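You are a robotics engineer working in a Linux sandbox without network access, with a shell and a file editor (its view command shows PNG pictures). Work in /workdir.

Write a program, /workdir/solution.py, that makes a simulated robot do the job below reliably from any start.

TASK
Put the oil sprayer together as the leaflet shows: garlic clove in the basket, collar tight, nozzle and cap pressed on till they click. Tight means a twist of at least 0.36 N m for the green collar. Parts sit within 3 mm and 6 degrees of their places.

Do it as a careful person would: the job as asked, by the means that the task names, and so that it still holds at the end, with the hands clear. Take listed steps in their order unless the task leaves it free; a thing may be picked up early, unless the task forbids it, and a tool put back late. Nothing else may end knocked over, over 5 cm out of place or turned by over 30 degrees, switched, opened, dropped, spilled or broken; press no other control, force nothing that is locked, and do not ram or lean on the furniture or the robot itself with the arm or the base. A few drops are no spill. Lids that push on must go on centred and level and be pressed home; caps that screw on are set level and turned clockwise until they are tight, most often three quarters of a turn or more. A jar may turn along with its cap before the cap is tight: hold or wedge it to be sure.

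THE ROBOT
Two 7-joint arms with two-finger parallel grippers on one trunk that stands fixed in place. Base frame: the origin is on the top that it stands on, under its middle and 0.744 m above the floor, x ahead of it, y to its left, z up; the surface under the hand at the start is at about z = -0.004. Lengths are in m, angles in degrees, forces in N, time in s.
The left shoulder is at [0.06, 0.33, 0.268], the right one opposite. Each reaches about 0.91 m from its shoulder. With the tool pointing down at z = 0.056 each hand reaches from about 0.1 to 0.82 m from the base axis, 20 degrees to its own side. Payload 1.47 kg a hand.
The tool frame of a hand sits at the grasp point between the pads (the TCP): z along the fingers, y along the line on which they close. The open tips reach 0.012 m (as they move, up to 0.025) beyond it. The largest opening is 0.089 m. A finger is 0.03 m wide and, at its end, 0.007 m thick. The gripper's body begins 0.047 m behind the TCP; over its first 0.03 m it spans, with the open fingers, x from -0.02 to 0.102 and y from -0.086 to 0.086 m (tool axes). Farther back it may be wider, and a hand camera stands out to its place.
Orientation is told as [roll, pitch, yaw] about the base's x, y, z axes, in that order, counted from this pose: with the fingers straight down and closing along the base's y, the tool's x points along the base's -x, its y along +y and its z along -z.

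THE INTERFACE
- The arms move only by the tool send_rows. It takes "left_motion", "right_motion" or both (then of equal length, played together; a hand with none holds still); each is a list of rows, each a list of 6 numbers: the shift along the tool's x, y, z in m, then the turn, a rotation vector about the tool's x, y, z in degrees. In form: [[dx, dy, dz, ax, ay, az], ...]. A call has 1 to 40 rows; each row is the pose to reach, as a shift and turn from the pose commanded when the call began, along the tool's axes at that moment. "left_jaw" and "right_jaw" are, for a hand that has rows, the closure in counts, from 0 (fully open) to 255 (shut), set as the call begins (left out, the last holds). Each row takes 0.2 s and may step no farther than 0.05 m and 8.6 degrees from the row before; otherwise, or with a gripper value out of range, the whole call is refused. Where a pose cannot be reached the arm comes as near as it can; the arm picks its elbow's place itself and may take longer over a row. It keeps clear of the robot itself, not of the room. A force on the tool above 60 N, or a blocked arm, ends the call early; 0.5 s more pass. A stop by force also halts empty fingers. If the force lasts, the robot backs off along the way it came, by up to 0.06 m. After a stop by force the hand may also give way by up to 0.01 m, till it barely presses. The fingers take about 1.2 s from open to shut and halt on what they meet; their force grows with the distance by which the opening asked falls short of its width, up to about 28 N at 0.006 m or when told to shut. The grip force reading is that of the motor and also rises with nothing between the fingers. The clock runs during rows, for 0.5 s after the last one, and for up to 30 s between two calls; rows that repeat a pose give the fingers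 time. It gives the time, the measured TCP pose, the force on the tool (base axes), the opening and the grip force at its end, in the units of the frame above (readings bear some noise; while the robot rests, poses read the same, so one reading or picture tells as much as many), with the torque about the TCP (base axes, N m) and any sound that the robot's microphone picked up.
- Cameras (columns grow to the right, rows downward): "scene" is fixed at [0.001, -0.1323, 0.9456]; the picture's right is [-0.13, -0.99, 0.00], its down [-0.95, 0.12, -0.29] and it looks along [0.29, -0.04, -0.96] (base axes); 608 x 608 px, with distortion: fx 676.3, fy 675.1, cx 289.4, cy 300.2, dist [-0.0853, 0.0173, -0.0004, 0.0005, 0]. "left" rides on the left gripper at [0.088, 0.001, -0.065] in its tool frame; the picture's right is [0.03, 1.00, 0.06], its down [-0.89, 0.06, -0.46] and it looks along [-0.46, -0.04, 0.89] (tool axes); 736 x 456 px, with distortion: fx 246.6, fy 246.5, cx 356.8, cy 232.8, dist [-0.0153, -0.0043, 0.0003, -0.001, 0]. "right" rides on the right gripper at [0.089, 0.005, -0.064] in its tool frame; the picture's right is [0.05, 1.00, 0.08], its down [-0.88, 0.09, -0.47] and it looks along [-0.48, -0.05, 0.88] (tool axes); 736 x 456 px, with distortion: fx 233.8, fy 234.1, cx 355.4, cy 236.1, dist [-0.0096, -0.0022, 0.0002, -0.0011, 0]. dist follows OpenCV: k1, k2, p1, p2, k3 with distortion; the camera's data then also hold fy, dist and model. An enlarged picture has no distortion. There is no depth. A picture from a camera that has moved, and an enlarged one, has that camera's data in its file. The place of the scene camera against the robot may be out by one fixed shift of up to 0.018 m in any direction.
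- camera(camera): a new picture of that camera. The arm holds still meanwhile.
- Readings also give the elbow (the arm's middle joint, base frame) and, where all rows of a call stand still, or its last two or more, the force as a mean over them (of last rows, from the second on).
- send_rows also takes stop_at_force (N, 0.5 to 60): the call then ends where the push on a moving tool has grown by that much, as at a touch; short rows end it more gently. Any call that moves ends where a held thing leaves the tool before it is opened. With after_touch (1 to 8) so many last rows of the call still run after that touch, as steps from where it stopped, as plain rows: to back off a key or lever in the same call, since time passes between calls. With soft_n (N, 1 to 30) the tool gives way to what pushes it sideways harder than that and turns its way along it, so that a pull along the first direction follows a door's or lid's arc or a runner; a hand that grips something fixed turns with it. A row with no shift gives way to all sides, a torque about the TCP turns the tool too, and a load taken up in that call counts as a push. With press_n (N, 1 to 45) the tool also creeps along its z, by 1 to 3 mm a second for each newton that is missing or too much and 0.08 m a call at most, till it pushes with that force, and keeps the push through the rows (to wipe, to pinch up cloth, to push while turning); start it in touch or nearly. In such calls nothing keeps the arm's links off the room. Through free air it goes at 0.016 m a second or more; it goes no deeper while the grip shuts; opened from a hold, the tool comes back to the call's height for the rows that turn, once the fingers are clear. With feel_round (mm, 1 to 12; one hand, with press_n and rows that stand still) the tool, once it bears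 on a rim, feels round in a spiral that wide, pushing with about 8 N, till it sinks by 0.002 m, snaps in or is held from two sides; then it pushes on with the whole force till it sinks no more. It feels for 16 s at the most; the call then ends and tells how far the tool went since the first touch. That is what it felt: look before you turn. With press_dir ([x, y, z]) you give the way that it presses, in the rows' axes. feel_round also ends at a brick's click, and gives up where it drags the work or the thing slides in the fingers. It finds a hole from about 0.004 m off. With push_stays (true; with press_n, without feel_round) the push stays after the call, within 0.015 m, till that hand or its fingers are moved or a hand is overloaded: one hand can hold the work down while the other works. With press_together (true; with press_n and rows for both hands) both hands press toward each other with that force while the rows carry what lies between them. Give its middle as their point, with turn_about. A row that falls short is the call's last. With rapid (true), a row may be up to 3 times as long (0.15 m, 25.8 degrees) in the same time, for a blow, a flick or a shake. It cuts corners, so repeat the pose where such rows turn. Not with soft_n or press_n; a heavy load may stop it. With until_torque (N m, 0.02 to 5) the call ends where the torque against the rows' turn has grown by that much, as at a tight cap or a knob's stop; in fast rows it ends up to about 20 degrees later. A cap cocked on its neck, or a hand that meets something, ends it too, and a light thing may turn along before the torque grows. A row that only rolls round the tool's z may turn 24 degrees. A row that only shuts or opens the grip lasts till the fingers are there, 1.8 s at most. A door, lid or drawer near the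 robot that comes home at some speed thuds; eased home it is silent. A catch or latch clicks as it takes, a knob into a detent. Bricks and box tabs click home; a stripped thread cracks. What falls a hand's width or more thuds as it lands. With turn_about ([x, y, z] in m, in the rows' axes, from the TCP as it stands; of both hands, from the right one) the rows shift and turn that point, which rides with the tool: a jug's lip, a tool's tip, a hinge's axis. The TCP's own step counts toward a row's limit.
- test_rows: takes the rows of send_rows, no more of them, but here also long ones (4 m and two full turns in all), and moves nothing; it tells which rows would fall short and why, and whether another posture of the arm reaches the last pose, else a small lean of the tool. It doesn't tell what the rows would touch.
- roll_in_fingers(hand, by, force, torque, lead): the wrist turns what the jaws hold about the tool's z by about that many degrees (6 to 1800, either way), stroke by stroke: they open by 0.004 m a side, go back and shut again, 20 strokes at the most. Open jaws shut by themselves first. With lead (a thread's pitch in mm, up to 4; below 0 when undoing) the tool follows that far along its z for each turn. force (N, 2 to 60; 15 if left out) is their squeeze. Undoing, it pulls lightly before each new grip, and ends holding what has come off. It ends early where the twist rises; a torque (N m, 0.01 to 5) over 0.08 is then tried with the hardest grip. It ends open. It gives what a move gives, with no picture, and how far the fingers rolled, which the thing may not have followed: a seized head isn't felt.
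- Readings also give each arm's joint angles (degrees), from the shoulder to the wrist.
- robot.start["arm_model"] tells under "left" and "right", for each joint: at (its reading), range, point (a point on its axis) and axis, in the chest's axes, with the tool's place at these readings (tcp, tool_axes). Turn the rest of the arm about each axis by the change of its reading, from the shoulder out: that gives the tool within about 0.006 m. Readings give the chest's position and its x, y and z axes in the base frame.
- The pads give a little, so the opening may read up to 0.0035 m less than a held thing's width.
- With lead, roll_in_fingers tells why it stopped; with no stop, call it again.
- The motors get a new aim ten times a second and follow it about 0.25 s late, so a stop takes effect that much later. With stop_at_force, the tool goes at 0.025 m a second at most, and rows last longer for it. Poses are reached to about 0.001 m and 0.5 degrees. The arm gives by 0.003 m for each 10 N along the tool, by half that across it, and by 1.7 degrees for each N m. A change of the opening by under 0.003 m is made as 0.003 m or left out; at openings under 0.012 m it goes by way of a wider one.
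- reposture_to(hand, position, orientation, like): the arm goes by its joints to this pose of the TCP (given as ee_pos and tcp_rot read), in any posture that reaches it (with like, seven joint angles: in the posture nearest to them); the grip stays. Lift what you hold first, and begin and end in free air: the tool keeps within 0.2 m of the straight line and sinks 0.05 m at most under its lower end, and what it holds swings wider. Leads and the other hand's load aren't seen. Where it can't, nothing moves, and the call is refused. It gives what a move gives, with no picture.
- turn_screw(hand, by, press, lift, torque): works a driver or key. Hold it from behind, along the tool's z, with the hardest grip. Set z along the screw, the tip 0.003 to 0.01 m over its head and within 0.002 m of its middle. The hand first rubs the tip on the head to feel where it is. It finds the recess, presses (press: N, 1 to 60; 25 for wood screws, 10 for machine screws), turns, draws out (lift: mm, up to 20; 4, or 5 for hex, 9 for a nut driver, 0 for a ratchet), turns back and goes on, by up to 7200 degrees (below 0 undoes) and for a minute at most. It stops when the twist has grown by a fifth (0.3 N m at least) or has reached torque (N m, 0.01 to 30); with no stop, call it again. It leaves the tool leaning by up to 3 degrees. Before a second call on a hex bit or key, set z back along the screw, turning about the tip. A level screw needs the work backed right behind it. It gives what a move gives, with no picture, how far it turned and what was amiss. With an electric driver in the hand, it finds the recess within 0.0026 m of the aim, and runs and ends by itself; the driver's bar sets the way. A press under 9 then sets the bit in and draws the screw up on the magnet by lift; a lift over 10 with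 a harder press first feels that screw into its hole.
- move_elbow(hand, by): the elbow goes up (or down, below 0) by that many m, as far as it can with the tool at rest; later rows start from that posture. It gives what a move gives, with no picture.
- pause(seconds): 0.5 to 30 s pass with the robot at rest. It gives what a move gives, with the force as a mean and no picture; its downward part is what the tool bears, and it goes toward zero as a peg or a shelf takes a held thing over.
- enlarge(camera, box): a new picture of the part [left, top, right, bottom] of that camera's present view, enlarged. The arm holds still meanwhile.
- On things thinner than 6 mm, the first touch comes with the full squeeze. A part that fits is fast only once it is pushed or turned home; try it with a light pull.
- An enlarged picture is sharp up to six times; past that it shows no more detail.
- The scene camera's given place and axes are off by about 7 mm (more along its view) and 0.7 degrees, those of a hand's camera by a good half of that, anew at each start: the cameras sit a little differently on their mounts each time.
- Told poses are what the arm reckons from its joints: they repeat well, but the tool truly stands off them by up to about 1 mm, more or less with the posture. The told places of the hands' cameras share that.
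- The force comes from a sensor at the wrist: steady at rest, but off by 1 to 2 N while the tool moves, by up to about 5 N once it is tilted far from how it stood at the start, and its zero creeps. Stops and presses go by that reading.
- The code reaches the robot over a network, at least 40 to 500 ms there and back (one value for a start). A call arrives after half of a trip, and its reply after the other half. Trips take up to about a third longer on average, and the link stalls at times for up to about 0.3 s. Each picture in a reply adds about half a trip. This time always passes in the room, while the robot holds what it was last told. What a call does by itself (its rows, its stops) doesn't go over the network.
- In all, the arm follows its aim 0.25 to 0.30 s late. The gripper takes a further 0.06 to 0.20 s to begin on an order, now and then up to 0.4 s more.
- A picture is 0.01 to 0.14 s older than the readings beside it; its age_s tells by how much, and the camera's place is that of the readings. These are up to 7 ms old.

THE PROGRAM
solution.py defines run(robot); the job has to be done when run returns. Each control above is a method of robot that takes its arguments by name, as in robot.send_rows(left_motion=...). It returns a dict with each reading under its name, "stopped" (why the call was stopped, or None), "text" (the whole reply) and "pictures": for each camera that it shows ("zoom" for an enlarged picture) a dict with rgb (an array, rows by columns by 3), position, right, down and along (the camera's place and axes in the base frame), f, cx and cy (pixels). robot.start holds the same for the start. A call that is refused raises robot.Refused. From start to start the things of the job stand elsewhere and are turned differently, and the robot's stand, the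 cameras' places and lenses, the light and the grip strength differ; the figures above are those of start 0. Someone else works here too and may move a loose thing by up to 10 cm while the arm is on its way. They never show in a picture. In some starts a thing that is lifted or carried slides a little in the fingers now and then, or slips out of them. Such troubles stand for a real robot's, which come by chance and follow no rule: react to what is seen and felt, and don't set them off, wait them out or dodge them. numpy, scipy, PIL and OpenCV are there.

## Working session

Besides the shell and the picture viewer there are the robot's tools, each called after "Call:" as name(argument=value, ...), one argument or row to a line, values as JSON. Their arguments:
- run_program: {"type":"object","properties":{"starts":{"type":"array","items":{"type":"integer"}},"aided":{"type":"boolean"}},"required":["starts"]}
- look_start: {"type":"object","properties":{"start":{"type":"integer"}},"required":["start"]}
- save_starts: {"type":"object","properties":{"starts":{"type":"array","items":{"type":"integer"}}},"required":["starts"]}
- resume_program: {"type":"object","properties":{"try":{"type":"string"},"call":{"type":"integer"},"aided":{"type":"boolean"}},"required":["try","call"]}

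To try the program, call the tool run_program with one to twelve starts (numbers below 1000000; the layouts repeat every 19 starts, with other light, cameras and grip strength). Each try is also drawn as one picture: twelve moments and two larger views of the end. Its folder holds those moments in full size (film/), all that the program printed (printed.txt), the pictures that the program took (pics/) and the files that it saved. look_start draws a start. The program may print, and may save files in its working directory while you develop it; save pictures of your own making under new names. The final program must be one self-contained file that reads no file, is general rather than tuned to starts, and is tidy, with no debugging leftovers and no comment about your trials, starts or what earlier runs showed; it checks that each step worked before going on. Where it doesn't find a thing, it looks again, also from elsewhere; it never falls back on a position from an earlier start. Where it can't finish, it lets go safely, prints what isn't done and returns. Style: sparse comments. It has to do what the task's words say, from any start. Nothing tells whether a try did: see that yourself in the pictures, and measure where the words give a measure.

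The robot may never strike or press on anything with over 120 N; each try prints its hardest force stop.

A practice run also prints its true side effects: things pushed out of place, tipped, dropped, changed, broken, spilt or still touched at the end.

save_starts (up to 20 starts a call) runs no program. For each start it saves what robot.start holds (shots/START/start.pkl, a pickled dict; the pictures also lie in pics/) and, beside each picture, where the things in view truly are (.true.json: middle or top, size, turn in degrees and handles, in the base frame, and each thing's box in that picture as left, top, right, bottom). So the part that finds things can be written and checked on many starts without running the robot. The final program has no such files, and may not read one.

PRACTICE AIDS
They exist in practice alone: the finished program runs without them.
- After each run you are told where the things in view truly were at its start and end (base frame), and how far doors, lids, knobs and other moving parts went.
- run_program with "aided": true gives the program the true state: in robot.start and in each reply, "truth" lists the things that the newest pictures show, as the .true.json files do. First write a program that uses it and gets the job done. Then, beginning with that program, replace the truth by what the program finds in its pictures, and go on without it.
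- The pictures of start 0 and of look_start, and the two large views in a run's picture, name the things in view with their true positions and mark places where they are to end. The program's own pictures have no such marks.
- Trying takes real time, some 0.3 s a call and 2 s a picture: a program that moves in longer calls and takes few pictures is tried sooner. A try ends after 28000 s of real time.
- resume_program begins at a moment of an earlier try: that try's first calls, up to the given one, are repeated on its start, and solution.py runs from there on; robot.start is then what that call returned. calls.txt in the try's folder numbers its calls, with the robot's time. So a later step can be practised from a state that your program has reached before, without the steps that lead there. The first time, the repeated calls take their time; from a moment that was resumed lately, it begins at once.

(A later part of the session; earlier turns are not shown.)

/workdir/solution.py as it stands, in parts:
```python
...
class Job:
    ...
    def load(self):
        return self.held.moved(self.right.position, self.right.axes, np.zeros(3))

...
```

Call:
run_program(
  starts=[132,133,134,135,136,137,138,139,140,141,142,143],
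)

```text
start 132: the program ran to its end; ended at 626 s after 296 calls; force stops 0; side effects: none; picture: runs/044_start132/film.png
truly, at the start (base frame, m): garlic oil bottle middle [0.404, -0.522, 0.057], turned -87.0 degrees; infuser basket middle [0.452, -0.314, 0.052], turned -39.0 degrees; peeled garlic clove middle [0.499, -0.41, 0.005], turned 120.0 degrees; blue seal middle [0.463, -0.151, 0.004], turned 73.0 degrees; white pump middle [0.475, -0.223, 0.034], turned 97.0 degrees; green collar middle [0.27, -0.485, 0.014], turned 130.0 degrees; green nozzle middle [0.317, -0.429, 0.007], turned 77.0 degrees; steel cap middle [0.271, -0.346, 0.018], turned -90.0 degrees; threaded spindle middle [0.43, -0.053, 0.053], turned 109.0 degrees; spindle holder middle [0.43, -0.053, 0.013], turned -71.0 degrees; black thumb nut middle [0.324, -0.013, 0.007], turned 73.0 degrees; pump holder middle [0.378, -0.18, 0.009], turned -71.0 degrees; bronze washer middle [0.287, -0.058, 0.001], turned -74.0 degrees; red hand grip middle [0.401, 0.057, 0.006], turned -62.0 degrees; bronze press head middle [0.287, 0.04, 0.012], turned 96.0 degrees; pasta press leaflet middle [0.569, 0.158, 0.123], turned -84.0 degrees
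truly, at the end (base frame, m): garlic oil bottle middle [0.406, -0.4, 0.057], turned -78.0 degrees; infuser basket middle [0.406, -0.4, 0.066], turned -55.0 degrees; blue seal middle [0.406, -0.4, 0.119], turned 2.0 degrees; white pump middle [0.406, -0.4, 0.12], turned 96.0 degrees; green collar middle [0.406, -0.4, 0.122], turned 79.0 degrees; green nozzle middle [0.406, -0.4, 0.154], turned 77.0 degrees; steel cap middle [0.406, -0.4, 0.151], turned -90.0 degrees; white piston middle [0.234, 0.396, 0.013], turned -44.0 degrees; fettuccine die middle [0.282, 0.335, 0.006], turned -43.0 degrees; pasta press stand middle [0.333, 0.162, 0.042], turned -46.0 degrees; oil sprayer leaflet middle [0.619, -0.289, 0.123], turned -84.0 degrees; gas ring leaflet middle [0.648, -0.742, 0.123], turned -75.0 degrees

start 133: the program ran to its end; ended at 554 s after 312 calls; force stops 0; side effects: none; picture: runs/044_start133/film.png
truly, at the start (base frame, m): garlic oil bottle middle [0.246, -0.009, 0.055], turned 112.0 degrees; infuser basket middle [0.225, -0.135, 0.049], turned 9.0 degrees; peeled garlic clove middle [0.364, -0.38, 0.003], turned -146.0 degrees; blue seal middle [0.25, -0.31, 0.001], turned -92.0 degrees; white pump middle [0.308, -0.199, 0.031], turned -4.0 degrees; green collar middle [0.332, -0.261, 0.012], turned 171.0 degrees; green nozzle middle [0.44, 0.006, 0.004], turned 148.0 degrees; steel cap middle [0.2, -0.405, 0.015], turned -159.0 degrees; threaded spindle middle [0.403, 0.063, 0.054], turned 116.0 degrees; spindle holder middle [0.403, 0.063, 0.011], turned -64.0 degrees; black thumb nut middle [0.326, 0.05, 0.005], turned 100.0 degrees; red hand grip middle [0.378, 0.15, 0.003], turned -95.0 degrees; oil sprayer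 leaflet middle [0.54, -0.242, 0.12], turned -95.0 degrees; bronze press head middle [0.269, 0.141, 0.01], turned 96.0 degrees; pump holder middle [0.372, -0.103, 0.007], turned -113.0 degrees; pasta press leaflet middle [0.569, 0.204, 0.12], turned -89.0 degrees
truly, at the end (base frame, m): garlic oil bottle middle [0.282, -0.4, 0.055], turned 81.0 degrees; infuser basket middle [0.282, -0.4, 0.063], turned 6.0 degrees; peeled garlic clove middle [0.282, -0.402, 0.021], turned -36.0 degrees; blue seal middle [0.283, -0.399, 0.116], turned -95.0 degrees; white pump middle [0.282, -0.399, 0.117], turned -6.0 degrees; green collar middle [0.282, -0.4, 0.119], turned -80.0 degrees; green nozzle middle [0.282, -0.399, 0.151], turned 129.0 degrees; steel cap middle [0.282, -0.4, 0.148], turned -160.0 degrees; gas ring leaflet middle [0.48, -0.672, 0.12], turned -96.0 degrees; fettuccine die middle [0.288, 0.433, 0.003], turned -101.0 degrees; pasta press stand middle [0.337, 0.285, 0.037], turned -95.0 degrees; white piston middle [0.32, 0.551, 0.011], turned -72.0 degrees; oil sprayer leaflet middle [0.54, -0.242, 0.12], turned -95.0 degrees; pasta press leaflet middle [0.569, 0.204, 0.12], turned -89.0 degrees

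start 134: the program ran to its end; ended at 644 s after 347 calls; force stops 0; side effects: none; picture: runs/044_start134/film.png
truly, at the start (base frame, m): garlic oil bottle middle [0.225, -0.156, 0.052], turned -124.0 degrees; infuser basket middle [0.402, -0.119, 0.047], turned 106.0 degrees; peeled garlic clove middle [0.286, -0.246, 0.003], turned 137.0 degrees; blue seal middle [0.405, -0.044, 0.002], turned -99.0 degrees; white pump middle [0.357, -0.356, 0.03], turned 167.0 degrees; green collar middle [0.344, -0.192, 0.011], turned 172.0 degrees; green nozzle middle [0.263, -0.332, 0.004], turned 124.0 degrees; steel cap middle [0.359, -0.275, 0.015], turned -104.0 degrees; threaded spindle middle [0.377, 0.038, 0.053], turned 47.0 degrees; oil sprayer leaflet middle [0.54, -0.218, 0.135], turned -93.0 degrees; spindle holder middle [0.377, 0.038, 0.012], turned -133.0 degrees; pump holder middle [0.29, -0.092, 0.007], turned -74.0 degrees; gas ring leaflet middle [0.485, -0.666, 0.135], turned -96.0 degrees; black thumb nut middle [0.281, 0.051, 0.005], turned 93.0 degrees; red hand grip middle [0.375, 0.137, 0.003], turned -55.0 degrees; bronze washer middle [0.223, 0.059, -0.001], turned -122.0 degrees
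truly, at the end (base frame, m): garlic oil bottle middle [0.219, -0.16, 0.052], turned -126.0 degrees; infuser basket middle [0.22, -0.16, 0.06], turned 112.0 degrees; peeled garlic clove middle [0.219, -0.159, 0.02], turned 129.0 degrees; blue seal middle [0.22, -0.16, 0.11], turned -97.0 degrees; white pump middle [0.22, -0.16, 0.11], turned -127.0 degrees; green collar middle [0.219, -0.16, 0.113], turned -75.0 degrees; green nozzle middle [0.22, -0.16, 0.143], turned 124.0 degrees; steel cap middle [0.219, -0.16, 0.14], turned -64.0 degrees; gas ring leaflet middle [0.485, -0.666, 0.135], turned -96.0 degrees; fettuccine die middle [0.325, 0.452, 0.004], turned -54.0 degrees; white piston middle [0.315, 0.539, 0.011], turned -115.0 degrees; pasta press stand middle [0.294, 0.269, 0.036], turned -94.0 degrees; pasta press leaflet middle [0.565, 0.232, 0.135], turned -93.0 degrees; oil sprayer leaflet middle [0.54, -0.218, 0.135], turned -93.0 degrees
Trouble: the cap is no longer where it was.

start 135: the program ran to its end; ended at 593 s after 308 calls; force stops 0; side effects: none; picture: runs/044_start135/film.png
truly, at the start (base frame, m): garlic oil bottle middle [0.274, -0.29, 0.054], turned -97.0 degrees; infuser basket middle [0.425, -0.178, 0.049], turned 86.0 degrees; peeled garlic clove middle [0.336, -0.257, 0.004], turned 153.0 degrees; blue seal middle [0.289, -0.107, 0.002], turned -108.0 degrees; white pump middle [0.426, -0.4, 0.031], turned 11.0 degrees; green collar middle [0.428, -0.308, 0.013], turned 107.0 degrees; green nozzle middle [0.287, -0.176, 0.005], turned -38.0 degrees; steel cap middle [0.31, -0.345, 0.016], turned -18.0 degrees; threaded spindle middle [0.382, -0.022, 0.057], turned 110.0 degrees; pasta press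 leaflet middle [0.567, 0.179, 0.121], turned -87.0 degrees; spindle holder middle [0.382, -0.022, 0.013], turned -70.0 degrees; red hand grip middle [0.386, 0.097, 0.004], turned -128.0 degrees; black thumb nut middle [0.316, -0.044, 0.006], turned 69.0 degrees; oil sprayer leaflet middle [0.577, -0.236, 0.121], turned -83.0 degrees; pump holder middle [0.366, -0.155, 0.008], turned -87.0 degrees; bronze washer middle [0.295, 0.016, 0.0], turned -117.0 degrees
truly, at the end (base frame, m): garlic oil bottle middle [0.274, -0.288, 0.054], turned -96.0 degrees; infuser basket middle [0.274, -0.287, 0.062], turned 87.0 degrees; peeled garlic clove middle [0.274, -0.287, 0.021], turned -135.0 degrees; blue seal middle [0.274, -0.287, 0.113], turned -116.0 degrees; white pump middle [0.274, -0.287, 0.114], turned 9.0 degrees; green collar middle [0.274, -0.288, 0.117], turned -133.0 degrees; green nozzle middle [0.274, -0.287, 0.148], turned -42.0 degrees; steel cap middle [0.274, -0.288, 0.144], turned -18.0 degrees; white piston middle [0.283, 0.431, 0.013], turned -107.0 degrees; fettuccine die middle [0.224, 0.327, 0.005], turned -86.0 degrees; gas ring leaflet middle [0.608, -0.71, 0.121], turned -87.0 degrees; pasta press stand middle [0.309, 0.212, 0.036], turned -87.0 degrees; pasta press leaflet middle [0.567, 0.179, 0.121], turned -87.0 degrees; oil sprayer leaflet middle [0.577, -0.236, 0.121], turned -83.0 degrees
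Trouble: the nozzle is no longer where it was.

start 136: the program ran to its end; ended at 465 s after 263 calls; force stops 0; side effects: none; picture: runs/044_start136/film.png
truly, at the start (base frame, m): garlic oil bottle middle [0.235, -0.237, 0.052], turned 99.0 degrees; infuser basket middle [0.28, -0.062, 0.046], turned 75.0 degrees; peeled garlic clove middle [0.27, -0.316, 0.003], turned -24.0 degrees; blue seal middle [0.295, -0.266, 0.001], turned 105.0 degrees; white pump middle [0.355, -0.262, 0.03], turned 161.0 degrees; green collar middle [0.393, -0.332, 0.011], turned -14.0 degrees; green nozzle middle [0.388, -0.398, 0.004], turned -42.0 degrees; steel cap middle [0.249, -0.448, 0.015], turned 89.0 degrees; gas ring leaflet middle [0.537, -0.702, 0.135], turned -93.0 degrees; oil sprayer leaflet middle [0.562, -0.262, 0.135], turned -93.0 degrees; threaded spindle middle [0.413, 0.014, 0.052], turned 67.0 degrees; spindle holder middle [0.413, 0.014, 0.011], turned -113.0 degrees; black thumb nut middle [0.347, 0.05, 0.005], turned 73.0 degrees; bronze washer middle [0.272, 0.018, -0.001], turned -123.0 degrees; pump holder middle [0.388, -0.139, 0.007], turned -104.0 degrees; bronze press head middle [0.3, 0.106, 0.01], turned 93.0 degrees
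truly, at the end (base frame, m): garlic oil bottle middle [0.234, -0.235, 0.052], turned 98.0 degrees; infuser basket middle [0.234, -0.235, 0.059], turned 53.0 degrees; peeled garlic clove middle [0.237, -0.236, 0.02], turned 108.0 degrees; blue seal middle [0.234, -0.235, 0.109], turned 154.0 degrees; white pump middle [0.234, -0.235, 0.11], turned 159.0 degrees; green collar middle [0.234, -0.235, 0.112], turned 83.0 degrees; green nozzle middle [0.234, -0.235, 0.142], turned 31.0 degrees; steel cap middle [0.234, -0.235, 0.139], turned 89.0 degrees; gas ring leaflet middle [0.537, -0.702, 0.135], turned -93.0 degrees; fettuccine die middle [0.326, 0.384, 0.004], turned -137.0 degrees; white piston middle [0.319, 0.509, 0.01], turned -72.0 degrees; pasta press stand middle [0.335, 0.257, 0.039], turned -95.0 degrees; oil sprayer leaflet middle [0.562, -0.262, 0.135], turned -93.0 degrees; pasta press leaflet middle [0.588, 0.187, 0.135], turned -93.0 degrees

start 137: the program ran to its end; ended at 615 s after 309 calls; force stops 0; side effects: none; picture: runs/044_start137/film.png
truly, at the start (base frame, m): garlic oil bottle middle [0.213, -0.194, 0.06], turned 109.0 degrees; infuser basket middle [0.409, -0.057, 0.054], turned 155.0 degrees; peeled garlic clove middle [0.27, -0.069, 0.007], turned 5.0 degrees; blue seal middle [0.326, -0.395, 0.005], turned 174.0 degrees; white pump middle [0.397, -0.185, 0.036], turned 45.0 degrees; green collar middle [0.188, -0.261, 0.016], turned 32.0 degrees; green nozzle middle [0.319, -0.317, 0.008], turned -168.0 degrees; steel cap middle [0.334, -0.245, 0.02], turned 94.0 degrees; threaded spindle middle [0.396, 0.109, 0.058], turned 98.0 degrees; pump holder middle [0.345, -0.052, 0.011], turned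 -95.0 degrees; gas ring leaflet middle [0.497, -0.639, 0.136], turned -92.0 degrees; oil sprayer leaflet middle [0.55, -0.194, 0.136], turned -95.0 degrees; spindle holder middle [0.396, 0.109, 0.015], turned -82.0 degrees; black thumb nut middle [0.327, 0.091, 0.009], turned 102.0 degrees; bronze washer middle [0.274, 0.085, 0.002], turned -111.0 degrees; bronze press head middle [0.315, 0.181, 0.014], turned 59.0 degrees
truly, at the end (base frame, m): garlic oil bottle middle [0.216, -0.159, 0.06], turned 107.0 degrees; infuser basket middle [0.216, -0.16, 0.068], turned 152.0 degrees; peeled garlic clove middle [0.215, -0.161, 0.025], turned 28.0 degrees; blue seal middle [0.217, -0.159, 0.122], turned 173.0 degrees; white pump middle [0.217, -0.159, 0.123], turned 51.0 degrees; green collar middle [0.216, -0.159, 0.126], turned -54.0 degrees; green nozzle middle [0.217, -0.159, 0.159], turned -167.0 degrees; steel cap middle [0.216, -0.159, 0.155], turned 95.0 degrees; gas ring leaflet middle [0.497, -0.639, 0.136], turned -92.0 degrees; pasta press stand middle [0.335, 0.32, 0.04], turned -95.0 degrees; fettuccine die middle [0.262, 0.436, 0.008], turned -124.0 degrees; white piston middle [0.314, 0.548, 0.013], turned -63.0 degrees; pasta press leaflet middle [0.586, 0.254, 0.136], turned -95.0 degrees; bronze press head middle [0.315, 0.181, 0.014], turned 59.0 degrees; red hand grip middle [0.409, 0.199, 0.006], turned -118.0 degrees; threaded spindle middle [0.396, 0.109, 0.058], turned 98.0 degrees

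start 138: the program ran to its end; ended at 647 s after 362 calls; force stops 0; side effects: none; picture: runs/044_start138/film.png
truly, at the start (base frame, m): garlic oil bottle middle [0.216, -0.291, 0.056], turned -94.0 degrees; infuser basket middle [0.332, -0.26, 0.05], turned -130.0 degrees; peeled garlic clove middle [0.409, -0.164, 0.002], turned 38.0 degrees; blue seal middle [0.229, -0.142, 0.0], turned -98.0 degrees; white pump middle [0.412, -0.35, 0.031], turned -139.0 degrees; green collar middle [0.237, -0.4, 0.011], turned 127.0 degrees; green nozzle middle [0.26, -0.483, 0.003], turned -104.0 degrees; steel cap middle [0.318, -0.355, 0.015], turned -8.0 degrees; oil sprayer leaflet middle [0.552, -0.247, 0.133], turned -84.0 degrees; threaded spindle middle [0.33, 0.01, 0.047], turned 101.0 degrees; pump holder middle [0.333, -0.132, 0.006], turned -91.0 degrees; spindle holder middle [0.33, 0.01, 0.009], turned -79.0 degrees; pasta press leaflet middle [0.506, 0.2, 0.133], turned -84.0 degrees; black thumb nut middle [0.267, 0.01, 0.003], turned 96.0 degrees; red hand grip middle [0.313, 0.095, 0.002], turned -84.0 degrees; bronze washer middle [0.235, -0.045, -0.003], turned -58.0 degrees
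truly, at the end (base frame, m): garlic oil bottle middle [0.255, -0.202, 0.056], turned -97.0 degrees; infuser basket middle [0.254, -0.202, 0.065], turned -132.0 degrees; peeled garlic clove middle [0.257, -0.202, 0.021], turned -71.0 degrees; blue seal middle [0.255, -0.202, 0.12], turned 179.0 degrees; white pump middle [0.254, -0.202, 0.121], turned -72.0 degrees; green collar middle [0.255, -0.202, 0.123], turned -91.0 degrees; green nozzle middle [0.254, -0.202, 0.156], turned -34.0 degrees; steel cap middle [0.255, -0.202, 0.153], turned -8.0 degrees; white piston middle [0.245, 0.386, 0.01], turned -140.0 degrees; gas ring leaflet middle [0.596, -0.685, 0.133], turned -84.0 degrees; pasta press stand middle [0.3, 0.242, 0.036], turned -81.0 degrees; fettuccine die middle [0.16, 0.385, 0.003], turned -98.0 degrees; pasta press leaflet middle [0.506, 0.2, 0.133], turned -84.0 degrees; oil sprayer leaflet middle [0.552, -0.247, 0.133], turned -84.0 degrees
Trouble: the collar is no longer where it was.

start 139: the program ran to its end; ended at 512 s after 293 calls; force stops 0; side effects: none; picture: runs/044_start139/film.png
truly, at the start (base frame, m): garlic oil bottle middle [0.206, -0.14, 0.05], turned 159.0 degrees; infuser basket middle [0.395, -0.058, 0.045], turned -47.0 degrees; peeled garlic clove middle [0.287, -0.217, -0.001], turned 54.0 degrees; blue seal middle [0.242, 0.0, -0.003], turned -109.0 degrees; white pump middle [0.229, -0.251, 0.027], turned -98.0 degrees; green collar middle [0.314, -0.381, 0.007], turned 97.0 degrees; green nozzle middle [0.35, -0.319, 0.0], turned -61.0 degrees; steel cap middle [0.2, -0.341, 0.011], turned 99.0 degrees; threaded spindle middle [0.39, 0.034, 0.043], turned 65.0 degrees; spindle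 holder middle [0.39, 0.034, 0.006], turned -115.0 degrees; gas ring leaflet middle [0.46, -0.706, 0.13], turned -98.0 degrees; pump holder middle [0.324, -0.093, 0.003], turned -95.0 degrees; oil sprayer leaflet middle [0.528, -0.237, 0.13], turned -95.0 degrees; black thumb nut middle [0.318, 0.073, 0.0], turned 79.0 degrees; bronze washer middle [0.248, 0.063, -0.006], turned -103.0 degrees; red hand grip middle [0.372, 0.146, -0.002], turned -80.0 degrees
truly, at the end (base frame, m): garlic oil bottle middle [0.213, -0.139, 0.05], turned 158.0 degrees; infuser basket middle [0.213, -0.139, 0.058], turned -41.0 degrees; peeled garlic clove middle [0.215, -0.139, 0.016], turned 70.0 degrees; blue seal middle [0.213, -0.139, 0.111], turned -110.0 degrees; white pump middle [0.213, -0.139, 0.112], turned -82.0 degrees; green collar middle [0.213, -0.139, 0.114], turned 141.0 degrees; green nozzle middle [0.213, -0.139, 0.146], turned -62.0 degrees; steel cap middle [0.213, -0.139, 0.142], turned 99.0 degrees; gas ring leaflet middle [0.46, -0.706, 0.13], turned -98.0 degrees; fettuccine die middle [0.294, 0.448, 0.0], turned -138.0 degrees; white piston middle [0.278, 0.515, 0.007], turned -87.0 degrees; pasta press stand middle [0.318, 0.279, 0.036], turned -95.0 degrees; oil sprayer leaflet middle [0.528, -0.237, 0.13], turned -95.0 degrees; pasta press leaflet middle [0.568, 0.211, 0.13], turned -95.0 degrees

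start 140: the program ran to its end; ended at 1166 s after 594 calls; force stops 0; side effects: none; picture: runs/044_start140/film.png
truly, at the start (base frame, m): garlic oil bottle middle [0.296, -0.433, 0.051], turned 162.0 degrees; infuser basket middle [0.353, -0.513, 0.046], turned -16.0 degrees; peeled garlic clove middle [0.361, -0.334, -0.001], turned 31.0 degrees; blue seal middle [0.375, -0.237, -0.002], turned 27.0 degrees; white pump middle [0.185, -0.36, 0.028], turned -18.0 degrees; green collar middle [0.229, -0.587, 0.008], turned -175.0 degrees; green nozzle middle [0.258, -0.375, 0.001], turned -144.0 degrees; steel cap middle [0.229, -0.463, 0.012], turned 64.0 degrees; pasta press leaflet middle [0.486, 0.108, 0.131], turned -86.0 degrees; threaded spindle middle [0.318, -0.095, 0.052], turned 80.0 degrees; spindle holder middle [0.318, -0.095, 0.008], turned -100.0 degrees; red hand grip middle [0.3, 0.018, -0.001], turned -101.0 degrees; black thumb nut middle [0.242, -0.076, 0.001], turned 94.0 degrees; pasta press stand middle [0.266, 0.153, 0.036], turned -79.0 degrees; bronze press head middle [0.2, 0.001, 0.007], turned 94.0 degrees; oil sprayer leaflet middle [0.521, -0.34, 0.131], turned -86.0 degrees
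truly, at the end (base frame, m): garlic oil bottle middle [0.222, -0.16, 0.051], turned -138.0 degrees; infuser basket middle [0.222, -0.161, 0.06], turned 51.0 degrees; peeled garlic clove middle [0.221, -0.161, 0.017], turned 82.0 degrees; blue seal middle [0.222, -0.161, 0.113], turned 1.0 degrees; green collar middle [0.222, -0.16, 0.116], turned 164.0 degrees; green nozzle middle [0.223, -0.161, 0.149], turned -123.0 degrees; steel cap middle [0.222, -0.16, 0.145], turned 126.0 degrees; oil sprayer leaflet middle [0.521, -0.34, 0.131], turned -86.0 degrees; white piston middle [0.188, 0.332, 0.008], turned -71.0 degrees; pump holder middle [0.298, -0.245, 0.02], turned -81.0 degrees; gas ring leaflet middle [0.539, -0.798, 0.131], turned -84.0 degrees; fettuccine die middle [0.157, 0.257, 0.0], turned -89.0 degrees; pasta press stand middle [0.266, 0.153, 0.036], turned -79.0 degrees; pasta press leaflet middle [0.486, 0.108, 0.131], turned -86.0 degrees
Trouble: the part slipped out of the fingers.
Trouble: the cap was not found.
Trouble: the cap is no longer where it was.
Trouble: the part slipped out of the fingers.

start 141: the program ran to its end; ended at 585 s after 336 calls; force stops 0; side effects: none; picture: runs/044_start141/film.png
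truly, at the start (base frame, m): garlic oil bottle middle [0.382, -0.486, 0.062], turned -31.0 degrees; infuser basket middle [0.383, -0.33, 0.056], turned -113.0 degrees; peeled garlic clove middle [0.239, -0.189, 0.006], turned -20.0 degrees; blue seal middle [0.21, -0.293, 0.005], turned -28.0 degrees; white pump middle [0.383, -0.207, 0.037], turned 121.0 degrees; green collar middle [0.219, -0.464, 0.016], turned -170.0 degrees; green nozzle middle [0.284, -0.413, 0.008], turned 157.0 degrees; steel cap middle [0.345, -0.408, 0.02], turned -28.0 degrees; threaded spindle middle [0.362, -0.128, 0.058], turned 90.0 degrees; oil sprayer leaflet middle [0.532, -0.374, 0.131], turned -89.0 degrees; bronze press head middle [0.258, -0.021, 0.014], turned 128.0 degrees; pasta press leaflet middle [0.522, 0.076, 0.131], turned -89.0 degrees; red hand grip middle [0.345, 0.0, 0.006], turned -118.0 degrees; spindle holder middle [0.362, -0.128, 0.015], turned -90.0 degrees; black thumb nut middle [0.286, -0.141, 0.008], turned 141.0 degrees; bronze washer middle [0.219, -0.113, 0.001], turned -69.0 degrees
truly, at the end (base frame, m): garlic oil bottle middle [0.281, -0.393, 0.062], turned -38.0 degrees; infuser basket middle [0.282, -0.393, 0.071], turned -118.0 degrees; peeled garlic clove middle [0.281, -0.39, 0.026], turned 8.0 degrees; blue seal middle [0.282, -0.392, 0.128], turned -37.0 degrees; white pump middle [0.281, -0.393, 0.129], turned 44.0 degrees; green collar middle [0.281, -0.393, 0.132], turned -60.0 degrees; green nozzle middle [0.281, -0.393, 0.167], turned 153.0 degrees; steel cap middle [0.281, -0.393, 0.163], turned -29.0 degrees; oil sprayer leaflet middle [0.532, -0.374, 0.131], turned -89.0 degrees; white piston middle [0.233, 0.359, 0.013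], turned -125.0 degrees; fettuccine die middle [0.269, 0.277, 0.007], turned -77.0 degrees; pump holder middle [0.313, -0.254, 0.01], turned -89.0 degrees; gas ring leaflet middle [0.504, -0.828, 0.131], turned -89.0 degrees; pasta press stand middle [0.323, 0.136, 0.043], turned -92.0 degrees

start 142: the program ran to its end; ended at 618 s after 356 calls; force stops 0; side effects: none; picture: runs/044_start142/film.png
truly, at the start (base frame, m): garlic oil bottle middle [0.328, -0.412, 0.051], turned -98.0 degrees; infuser basket middle [0.423, -0.208, 0.045], turned 165.0 degrees; peeled garlic clove middle [0.332, -0.485, 0.0], turned -20.0 degrees; blue seal middle [0.255, -0.213, -0.002], turned -114.0 degrees; white pump middle [0.217, -0.407, 0.028], turned -154.0 degrees; green collar middle [0.185, -0.56, 0.009], turned -107.0 degrees; green nozzle middle [0.317, -0.354, 0.001], turned 35.0 degrees; steel cap middle [0.37, -0.591, 0.012], turned -92.0 degrees; threaded spindle middle [0.398, -0.102, 0.052], turned 97.0 degrees; spindle holder middle [0.398, -0.102, 0.009], turned -83.0 degrees; pasta press leaflet middle [0.6, 0.062, 0.128], turned -96.0 degrees; red hand grip middle [0.42, 0.002, 0.001], turned -70.0 degrees; black thumb nut middle [0.328, -0.094, 0.002], turned 41.0 degrees; bronze press head middle [0.332, 0.01, 0.008], turned 78.0 degrees; bronze washer middle [0.274, -0.083, -0.004], turned -117.0 degrees; pump holder middle [0.334, -0.248, 0.004], turned -89.0 degrees
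truly, at the end (base frame, m): garlic oil bottle middle [0.196, -0.143, 0.051], turned -31.0 degrees; infuser basket middle [0.196, -0.143, 0.059], turned -177.0 degrees; peeled garlic clove middle [0.195, -0.142, 0.017], turned -33.0 degrees; blue seal middle [0.196, -0.143, 0.11], turned -64.0 degrees; white pump middle [0.196, -0.142, 0.111], turned -77.0 degrees; green collar middle [0.196, -0.143, 0.114], turned -102.0 degrees; green nozzle middle [0.196, -0.142, 0.145], turned 95.0 degrees; steel cap middle [0.196, -0.143, 0.142], turned 8.0 degrees; oil sprayer leaflet middle [0.554, -0.385, 0.128], turned -96.0 degrees; white piston middle [0.31, 0.363, 0.009], turned -98.0 degrees; fettuccine die middle [0.266, 0.273, 0.001], turned -129.0 degrees; pump holder middle [0.334, -0.248, 0.004], turned -89.0 degrees; gas ring leaflet middle [0.511, -0.84, 0.128], turned -96.0 degrees; pasta press stand middle [0.393, 0.15, 0.033], turned -95.0 degrees

start 143: the program ran to its end; ended at 681 s after 334 calls; force stops 0; side effects: none; picture: runs/044_start143/film.png
truly, at the start (base frame, m): garlic oil bottle middle [0.283, -0.261, 0.052], turned -98.0 degrees; infuser basket middle [0.393, -0.099, 0.047], turned 76.0 degrees; peeled garlic clove middle [0.439, -0.119, 0.003], turned -175.0 degrees; blue seal middle [0.284, -0.09, 0.001], turned 16.0 degrees; white pump middle [0.355, -0.357, 0.03], turned -85.0 degrees; green collar middle [0.388, -0.416, 0.011], turned -38.0 degrees; green nozzle middle [0.254, -0.433, 0.004], turned 123.0 degrees; steel cap middle [0.233, -0.345, 0.014], turned -38.0 degrees; threaded spindle middle [0.418, -0.036, 0.055], turned 84.0 degrees; pasta press leaflet middle [0.591, 0.122, 0.119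], turned -97.0 degrees; spindle holder middle [0.418, -0.036, 0.012], turned -96.0 degrees; red hand grip middle [0.436, 0.058, 0.003], turned -113.0 degrees; oil sprayer leaflet middle [0.548, -0.335, 0.119], turned -95.0 degrees; black thumb nut middle [0.348, -0.039, 0.005], turned 90.0 degrees; bronze press head middle [0.349, 0.059, 0.011], turned 96.0 degrees; bronze washer middle [0.292, -0.029, -0.002], turned -92.0 degrees
truly, at the end (base frame, m): garlic oil bottle middle [0.282, -0.261, 0.052], turned -100.0 degrees; infuser basket middle [0.282, -0.262, 0.06], turned 63.0 degrees; peeled garlic clove middle [0.283, -0.263, 0.02], turned -99.0 degrees; blue seal middle [0.282, -0.261, 0.11], turned 14.0 degrees; white pump middle [0.282, -0.262, 0.111], turned -87.0 degrees; green collar middle [0.282, -0.261, 0.114], turned 104.0 degrees; green nozzle middle [0.282, -0.262, 0.144], turned 173.0 degrees; steel cap middle [0.282, -0.261, 0.141], turned -38.0 degrees; white piston middle [0.357, 0.353, 0.011], turned -100.0 degrees; fettuccine die middle [0.299, 0.316, 0.003], turned -59.0 degrees; oil sprayer leaflet middle [0.548, -0.335, 0.119], turned -95.0 degrees; gas ring leaflet middle [0.533, -0.766, 0.119], turned -96.0 degrees; pasta press stand middle [0.394, 0.198, 0.037], turned -60.0 degrees; pump holder middle [0.394, -0.233, 0.006], turned -96.0 degrees
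Trouble: the nozzle is no longer where it was.
```

```bash
cd /workdir && cmp solution.py dev/final_v2.py && cmp solution.py runs/044_start140/solution.py && echo same; sed -n 150,156p runs/044_start132/calls.txt; python - <<'E'
import glob,json,numpy as np
from PIL import Image, ImageDraw
def near(run,xy,r):
    o=[]
    for f in sorted(glob.glob(f'runs/{run}/pics/*_zoom.json')):
        p=np.array(json.load(open(f))['position'])
        if np.linalg.norm(p[:2]-xy)<r: o.append(f[:-4]+'png')
    return o
a=near('044_start132',[.406,-.4],.012)[:2]
b=near('044_start140',[.222,-.16],.11); print(a,len(b))
fs=a+b[len(b)//3::3][:9-len(a)]
W=Image.new('RGB',(490*3,304*3))
for i,f in enumerate(fs):
    m=Image.open(f).convert('RGB').resize((490,304)); ImageDraw.Draw(m).text((4,4),f[5:],fill='red'); W.paste(m,(490*(i%3),304*(i//3)))
W.save('/tmp/check044.png')
E
```

```text
same
150 321.8 s send_rows
151 323.6 s send_rows
152 324.9 s send_rows
153 326.5 s send_rows
154 326.9 s enlarge
155 329.7 s send_rows
156 332.3 s send_rows
['runs/044_start132/pics/117_zoom.png'] 33
```

View /tmp/check044.png

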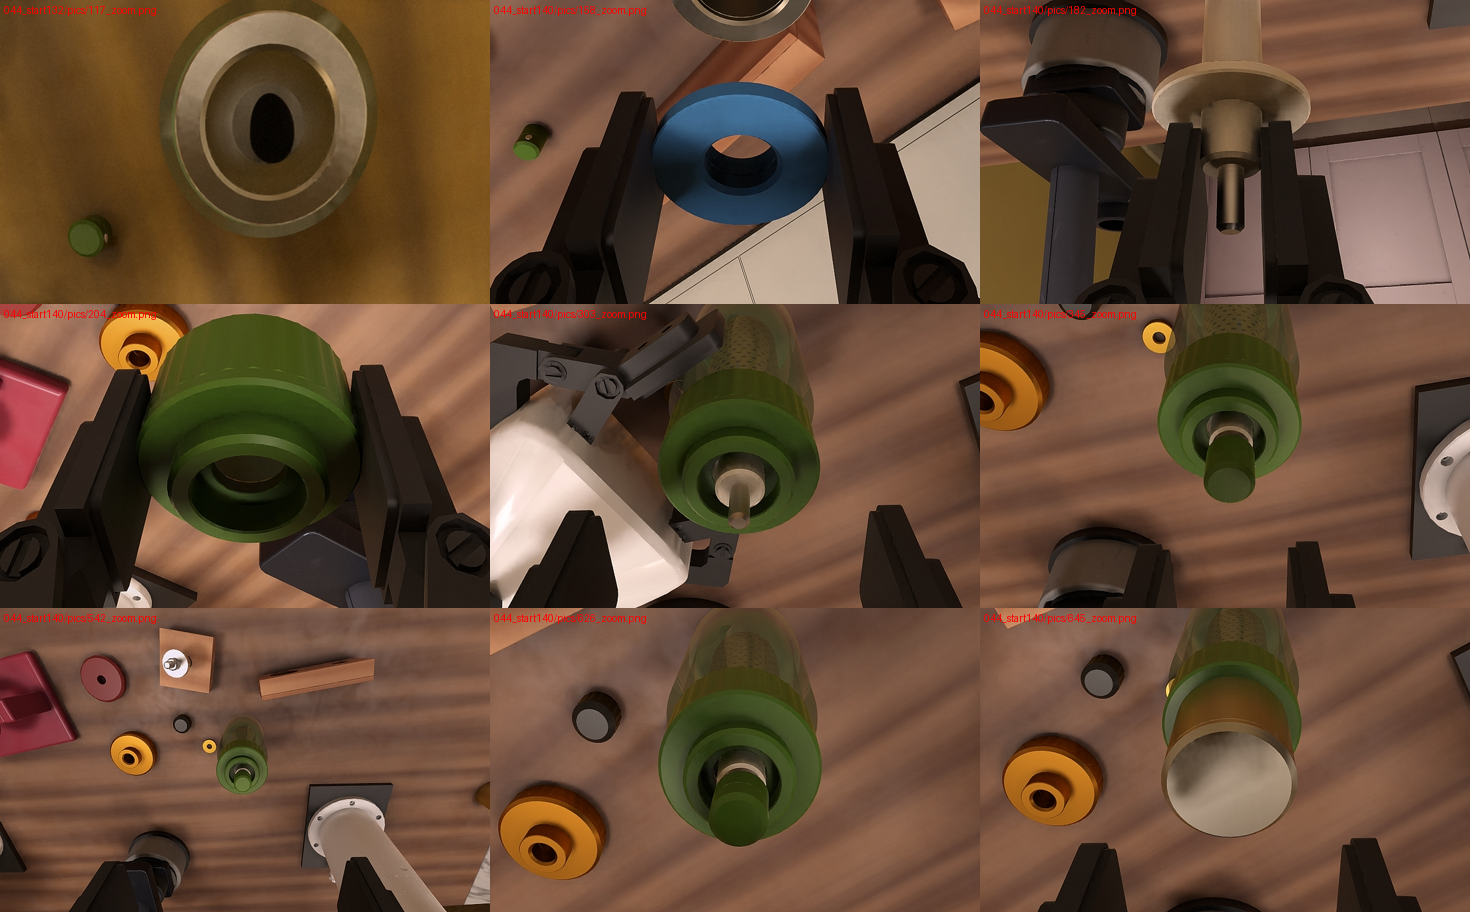

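View /workdir/runs/044_start140/film.png

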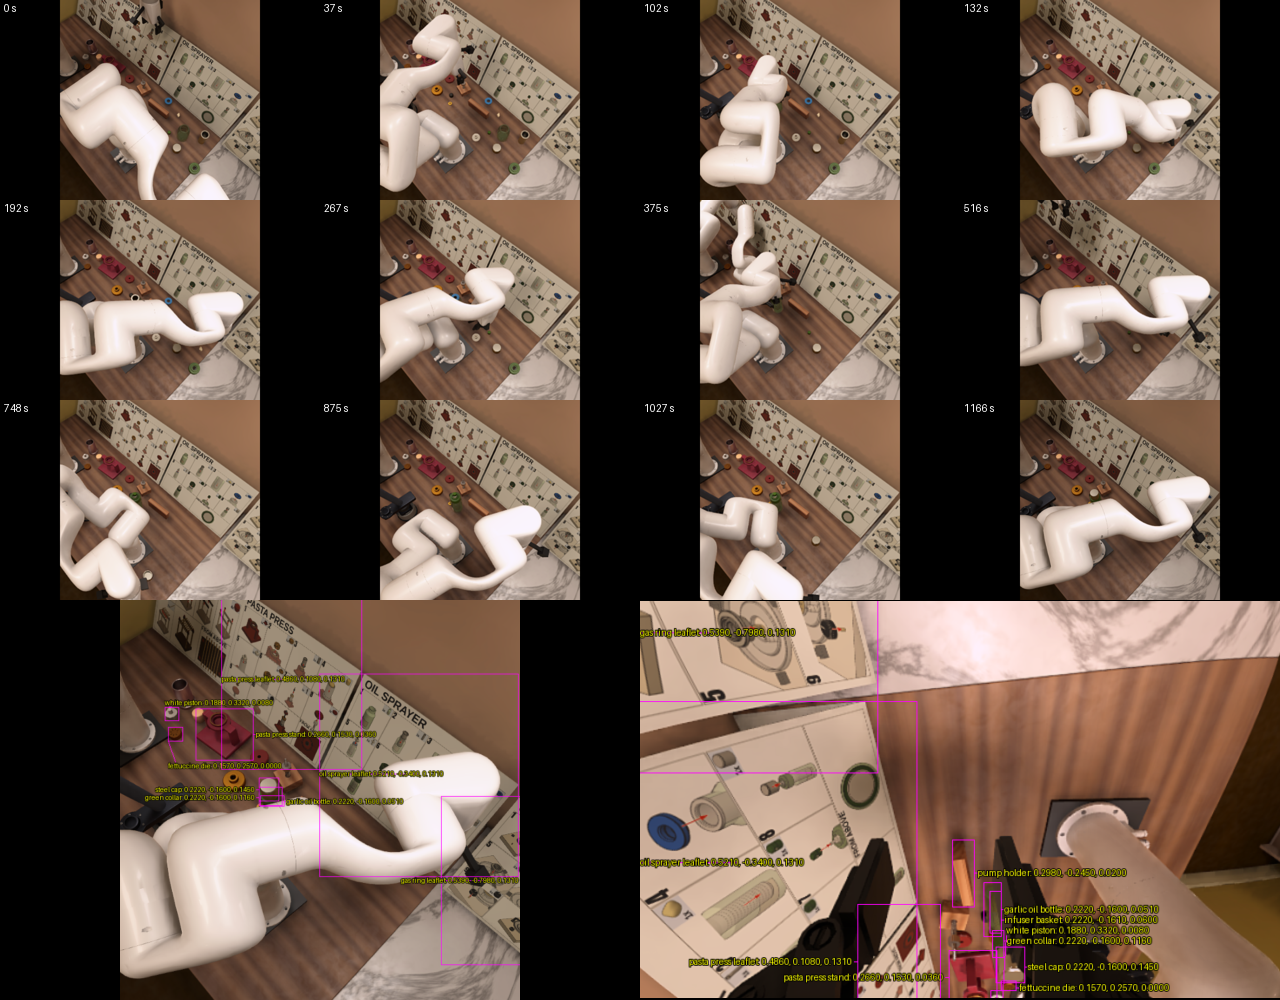

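```bash
cd /workdir && cmp solution.py runs/044_start132/solution.py && echo "final file is the tested one"; grep -nE "open\(|pickle|truth|\.note\(|imwrite|\.save\(" solution.py; grep -n "print(" solution.py; grep -n "#" solution.py | cut -c1-140; cat runs/044_*/printed.txt | sort | uniq -c
```

```text
final file is the tested one
1677:                print(f"Trouble: {failure}.")
1696:        print("Not done:", ", ".join(step[0] for step in steps))
1701:        print(f"The hands are not clear: {failure}.")
505:# Sections of the round parts as (radius, height) in mm: out along the foot, up the outside, down the inside.
520:# Ranges of red over green, blue over green and lightness, in log steps from white.
733:# Corners of the area that is searched, and of a wider one for a part that has rolled away.
736:# Tilts at which the parts come to rest when they fall over.
819:        self.guesses = {}  # likely places of the parts that have been disturbed
822:        self.site = None  # where the bottle is to stand
972:# In mm: width and fingertip height of the grip on the standing part, width and height of the grip on the fallen
973:# part, the part that it goes onto, the height of its foot when it sits there, and how far short it may be let go.
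989:# A pose of the hand. Pitching it by swing raises a fallen part; a direct grip serves to fit the part at once.
1206:# Poses of the hand (x, y, heading, pitch) from which the table is searched.
1213:# Aims in mm, ahead and to the left of the camera's side, that are tried in turn till a part goes in.
1215:# Postures that take the left arm from its rest to a level hand, high above the table and close to the trunk.
1231:        self.held = None  # the part in the right hand, in the tool's frame
1232:        self.hold = None  # the left hand's hold on the bottle
1233:        self.offered = None  # the part that was last let go over the bottle
1343:        # A hard grip would squeeze the rubber seal out of the fingers.
      2 Trouble: the cap is no longer where it was.
      1 Trouble: the cap was not found.
      1 Trouble: the collar is no longer where it was.
      2 Trouble: the nozzle is no longer where it was.
      2 Trouble: the part slipped out of the fingers.
```

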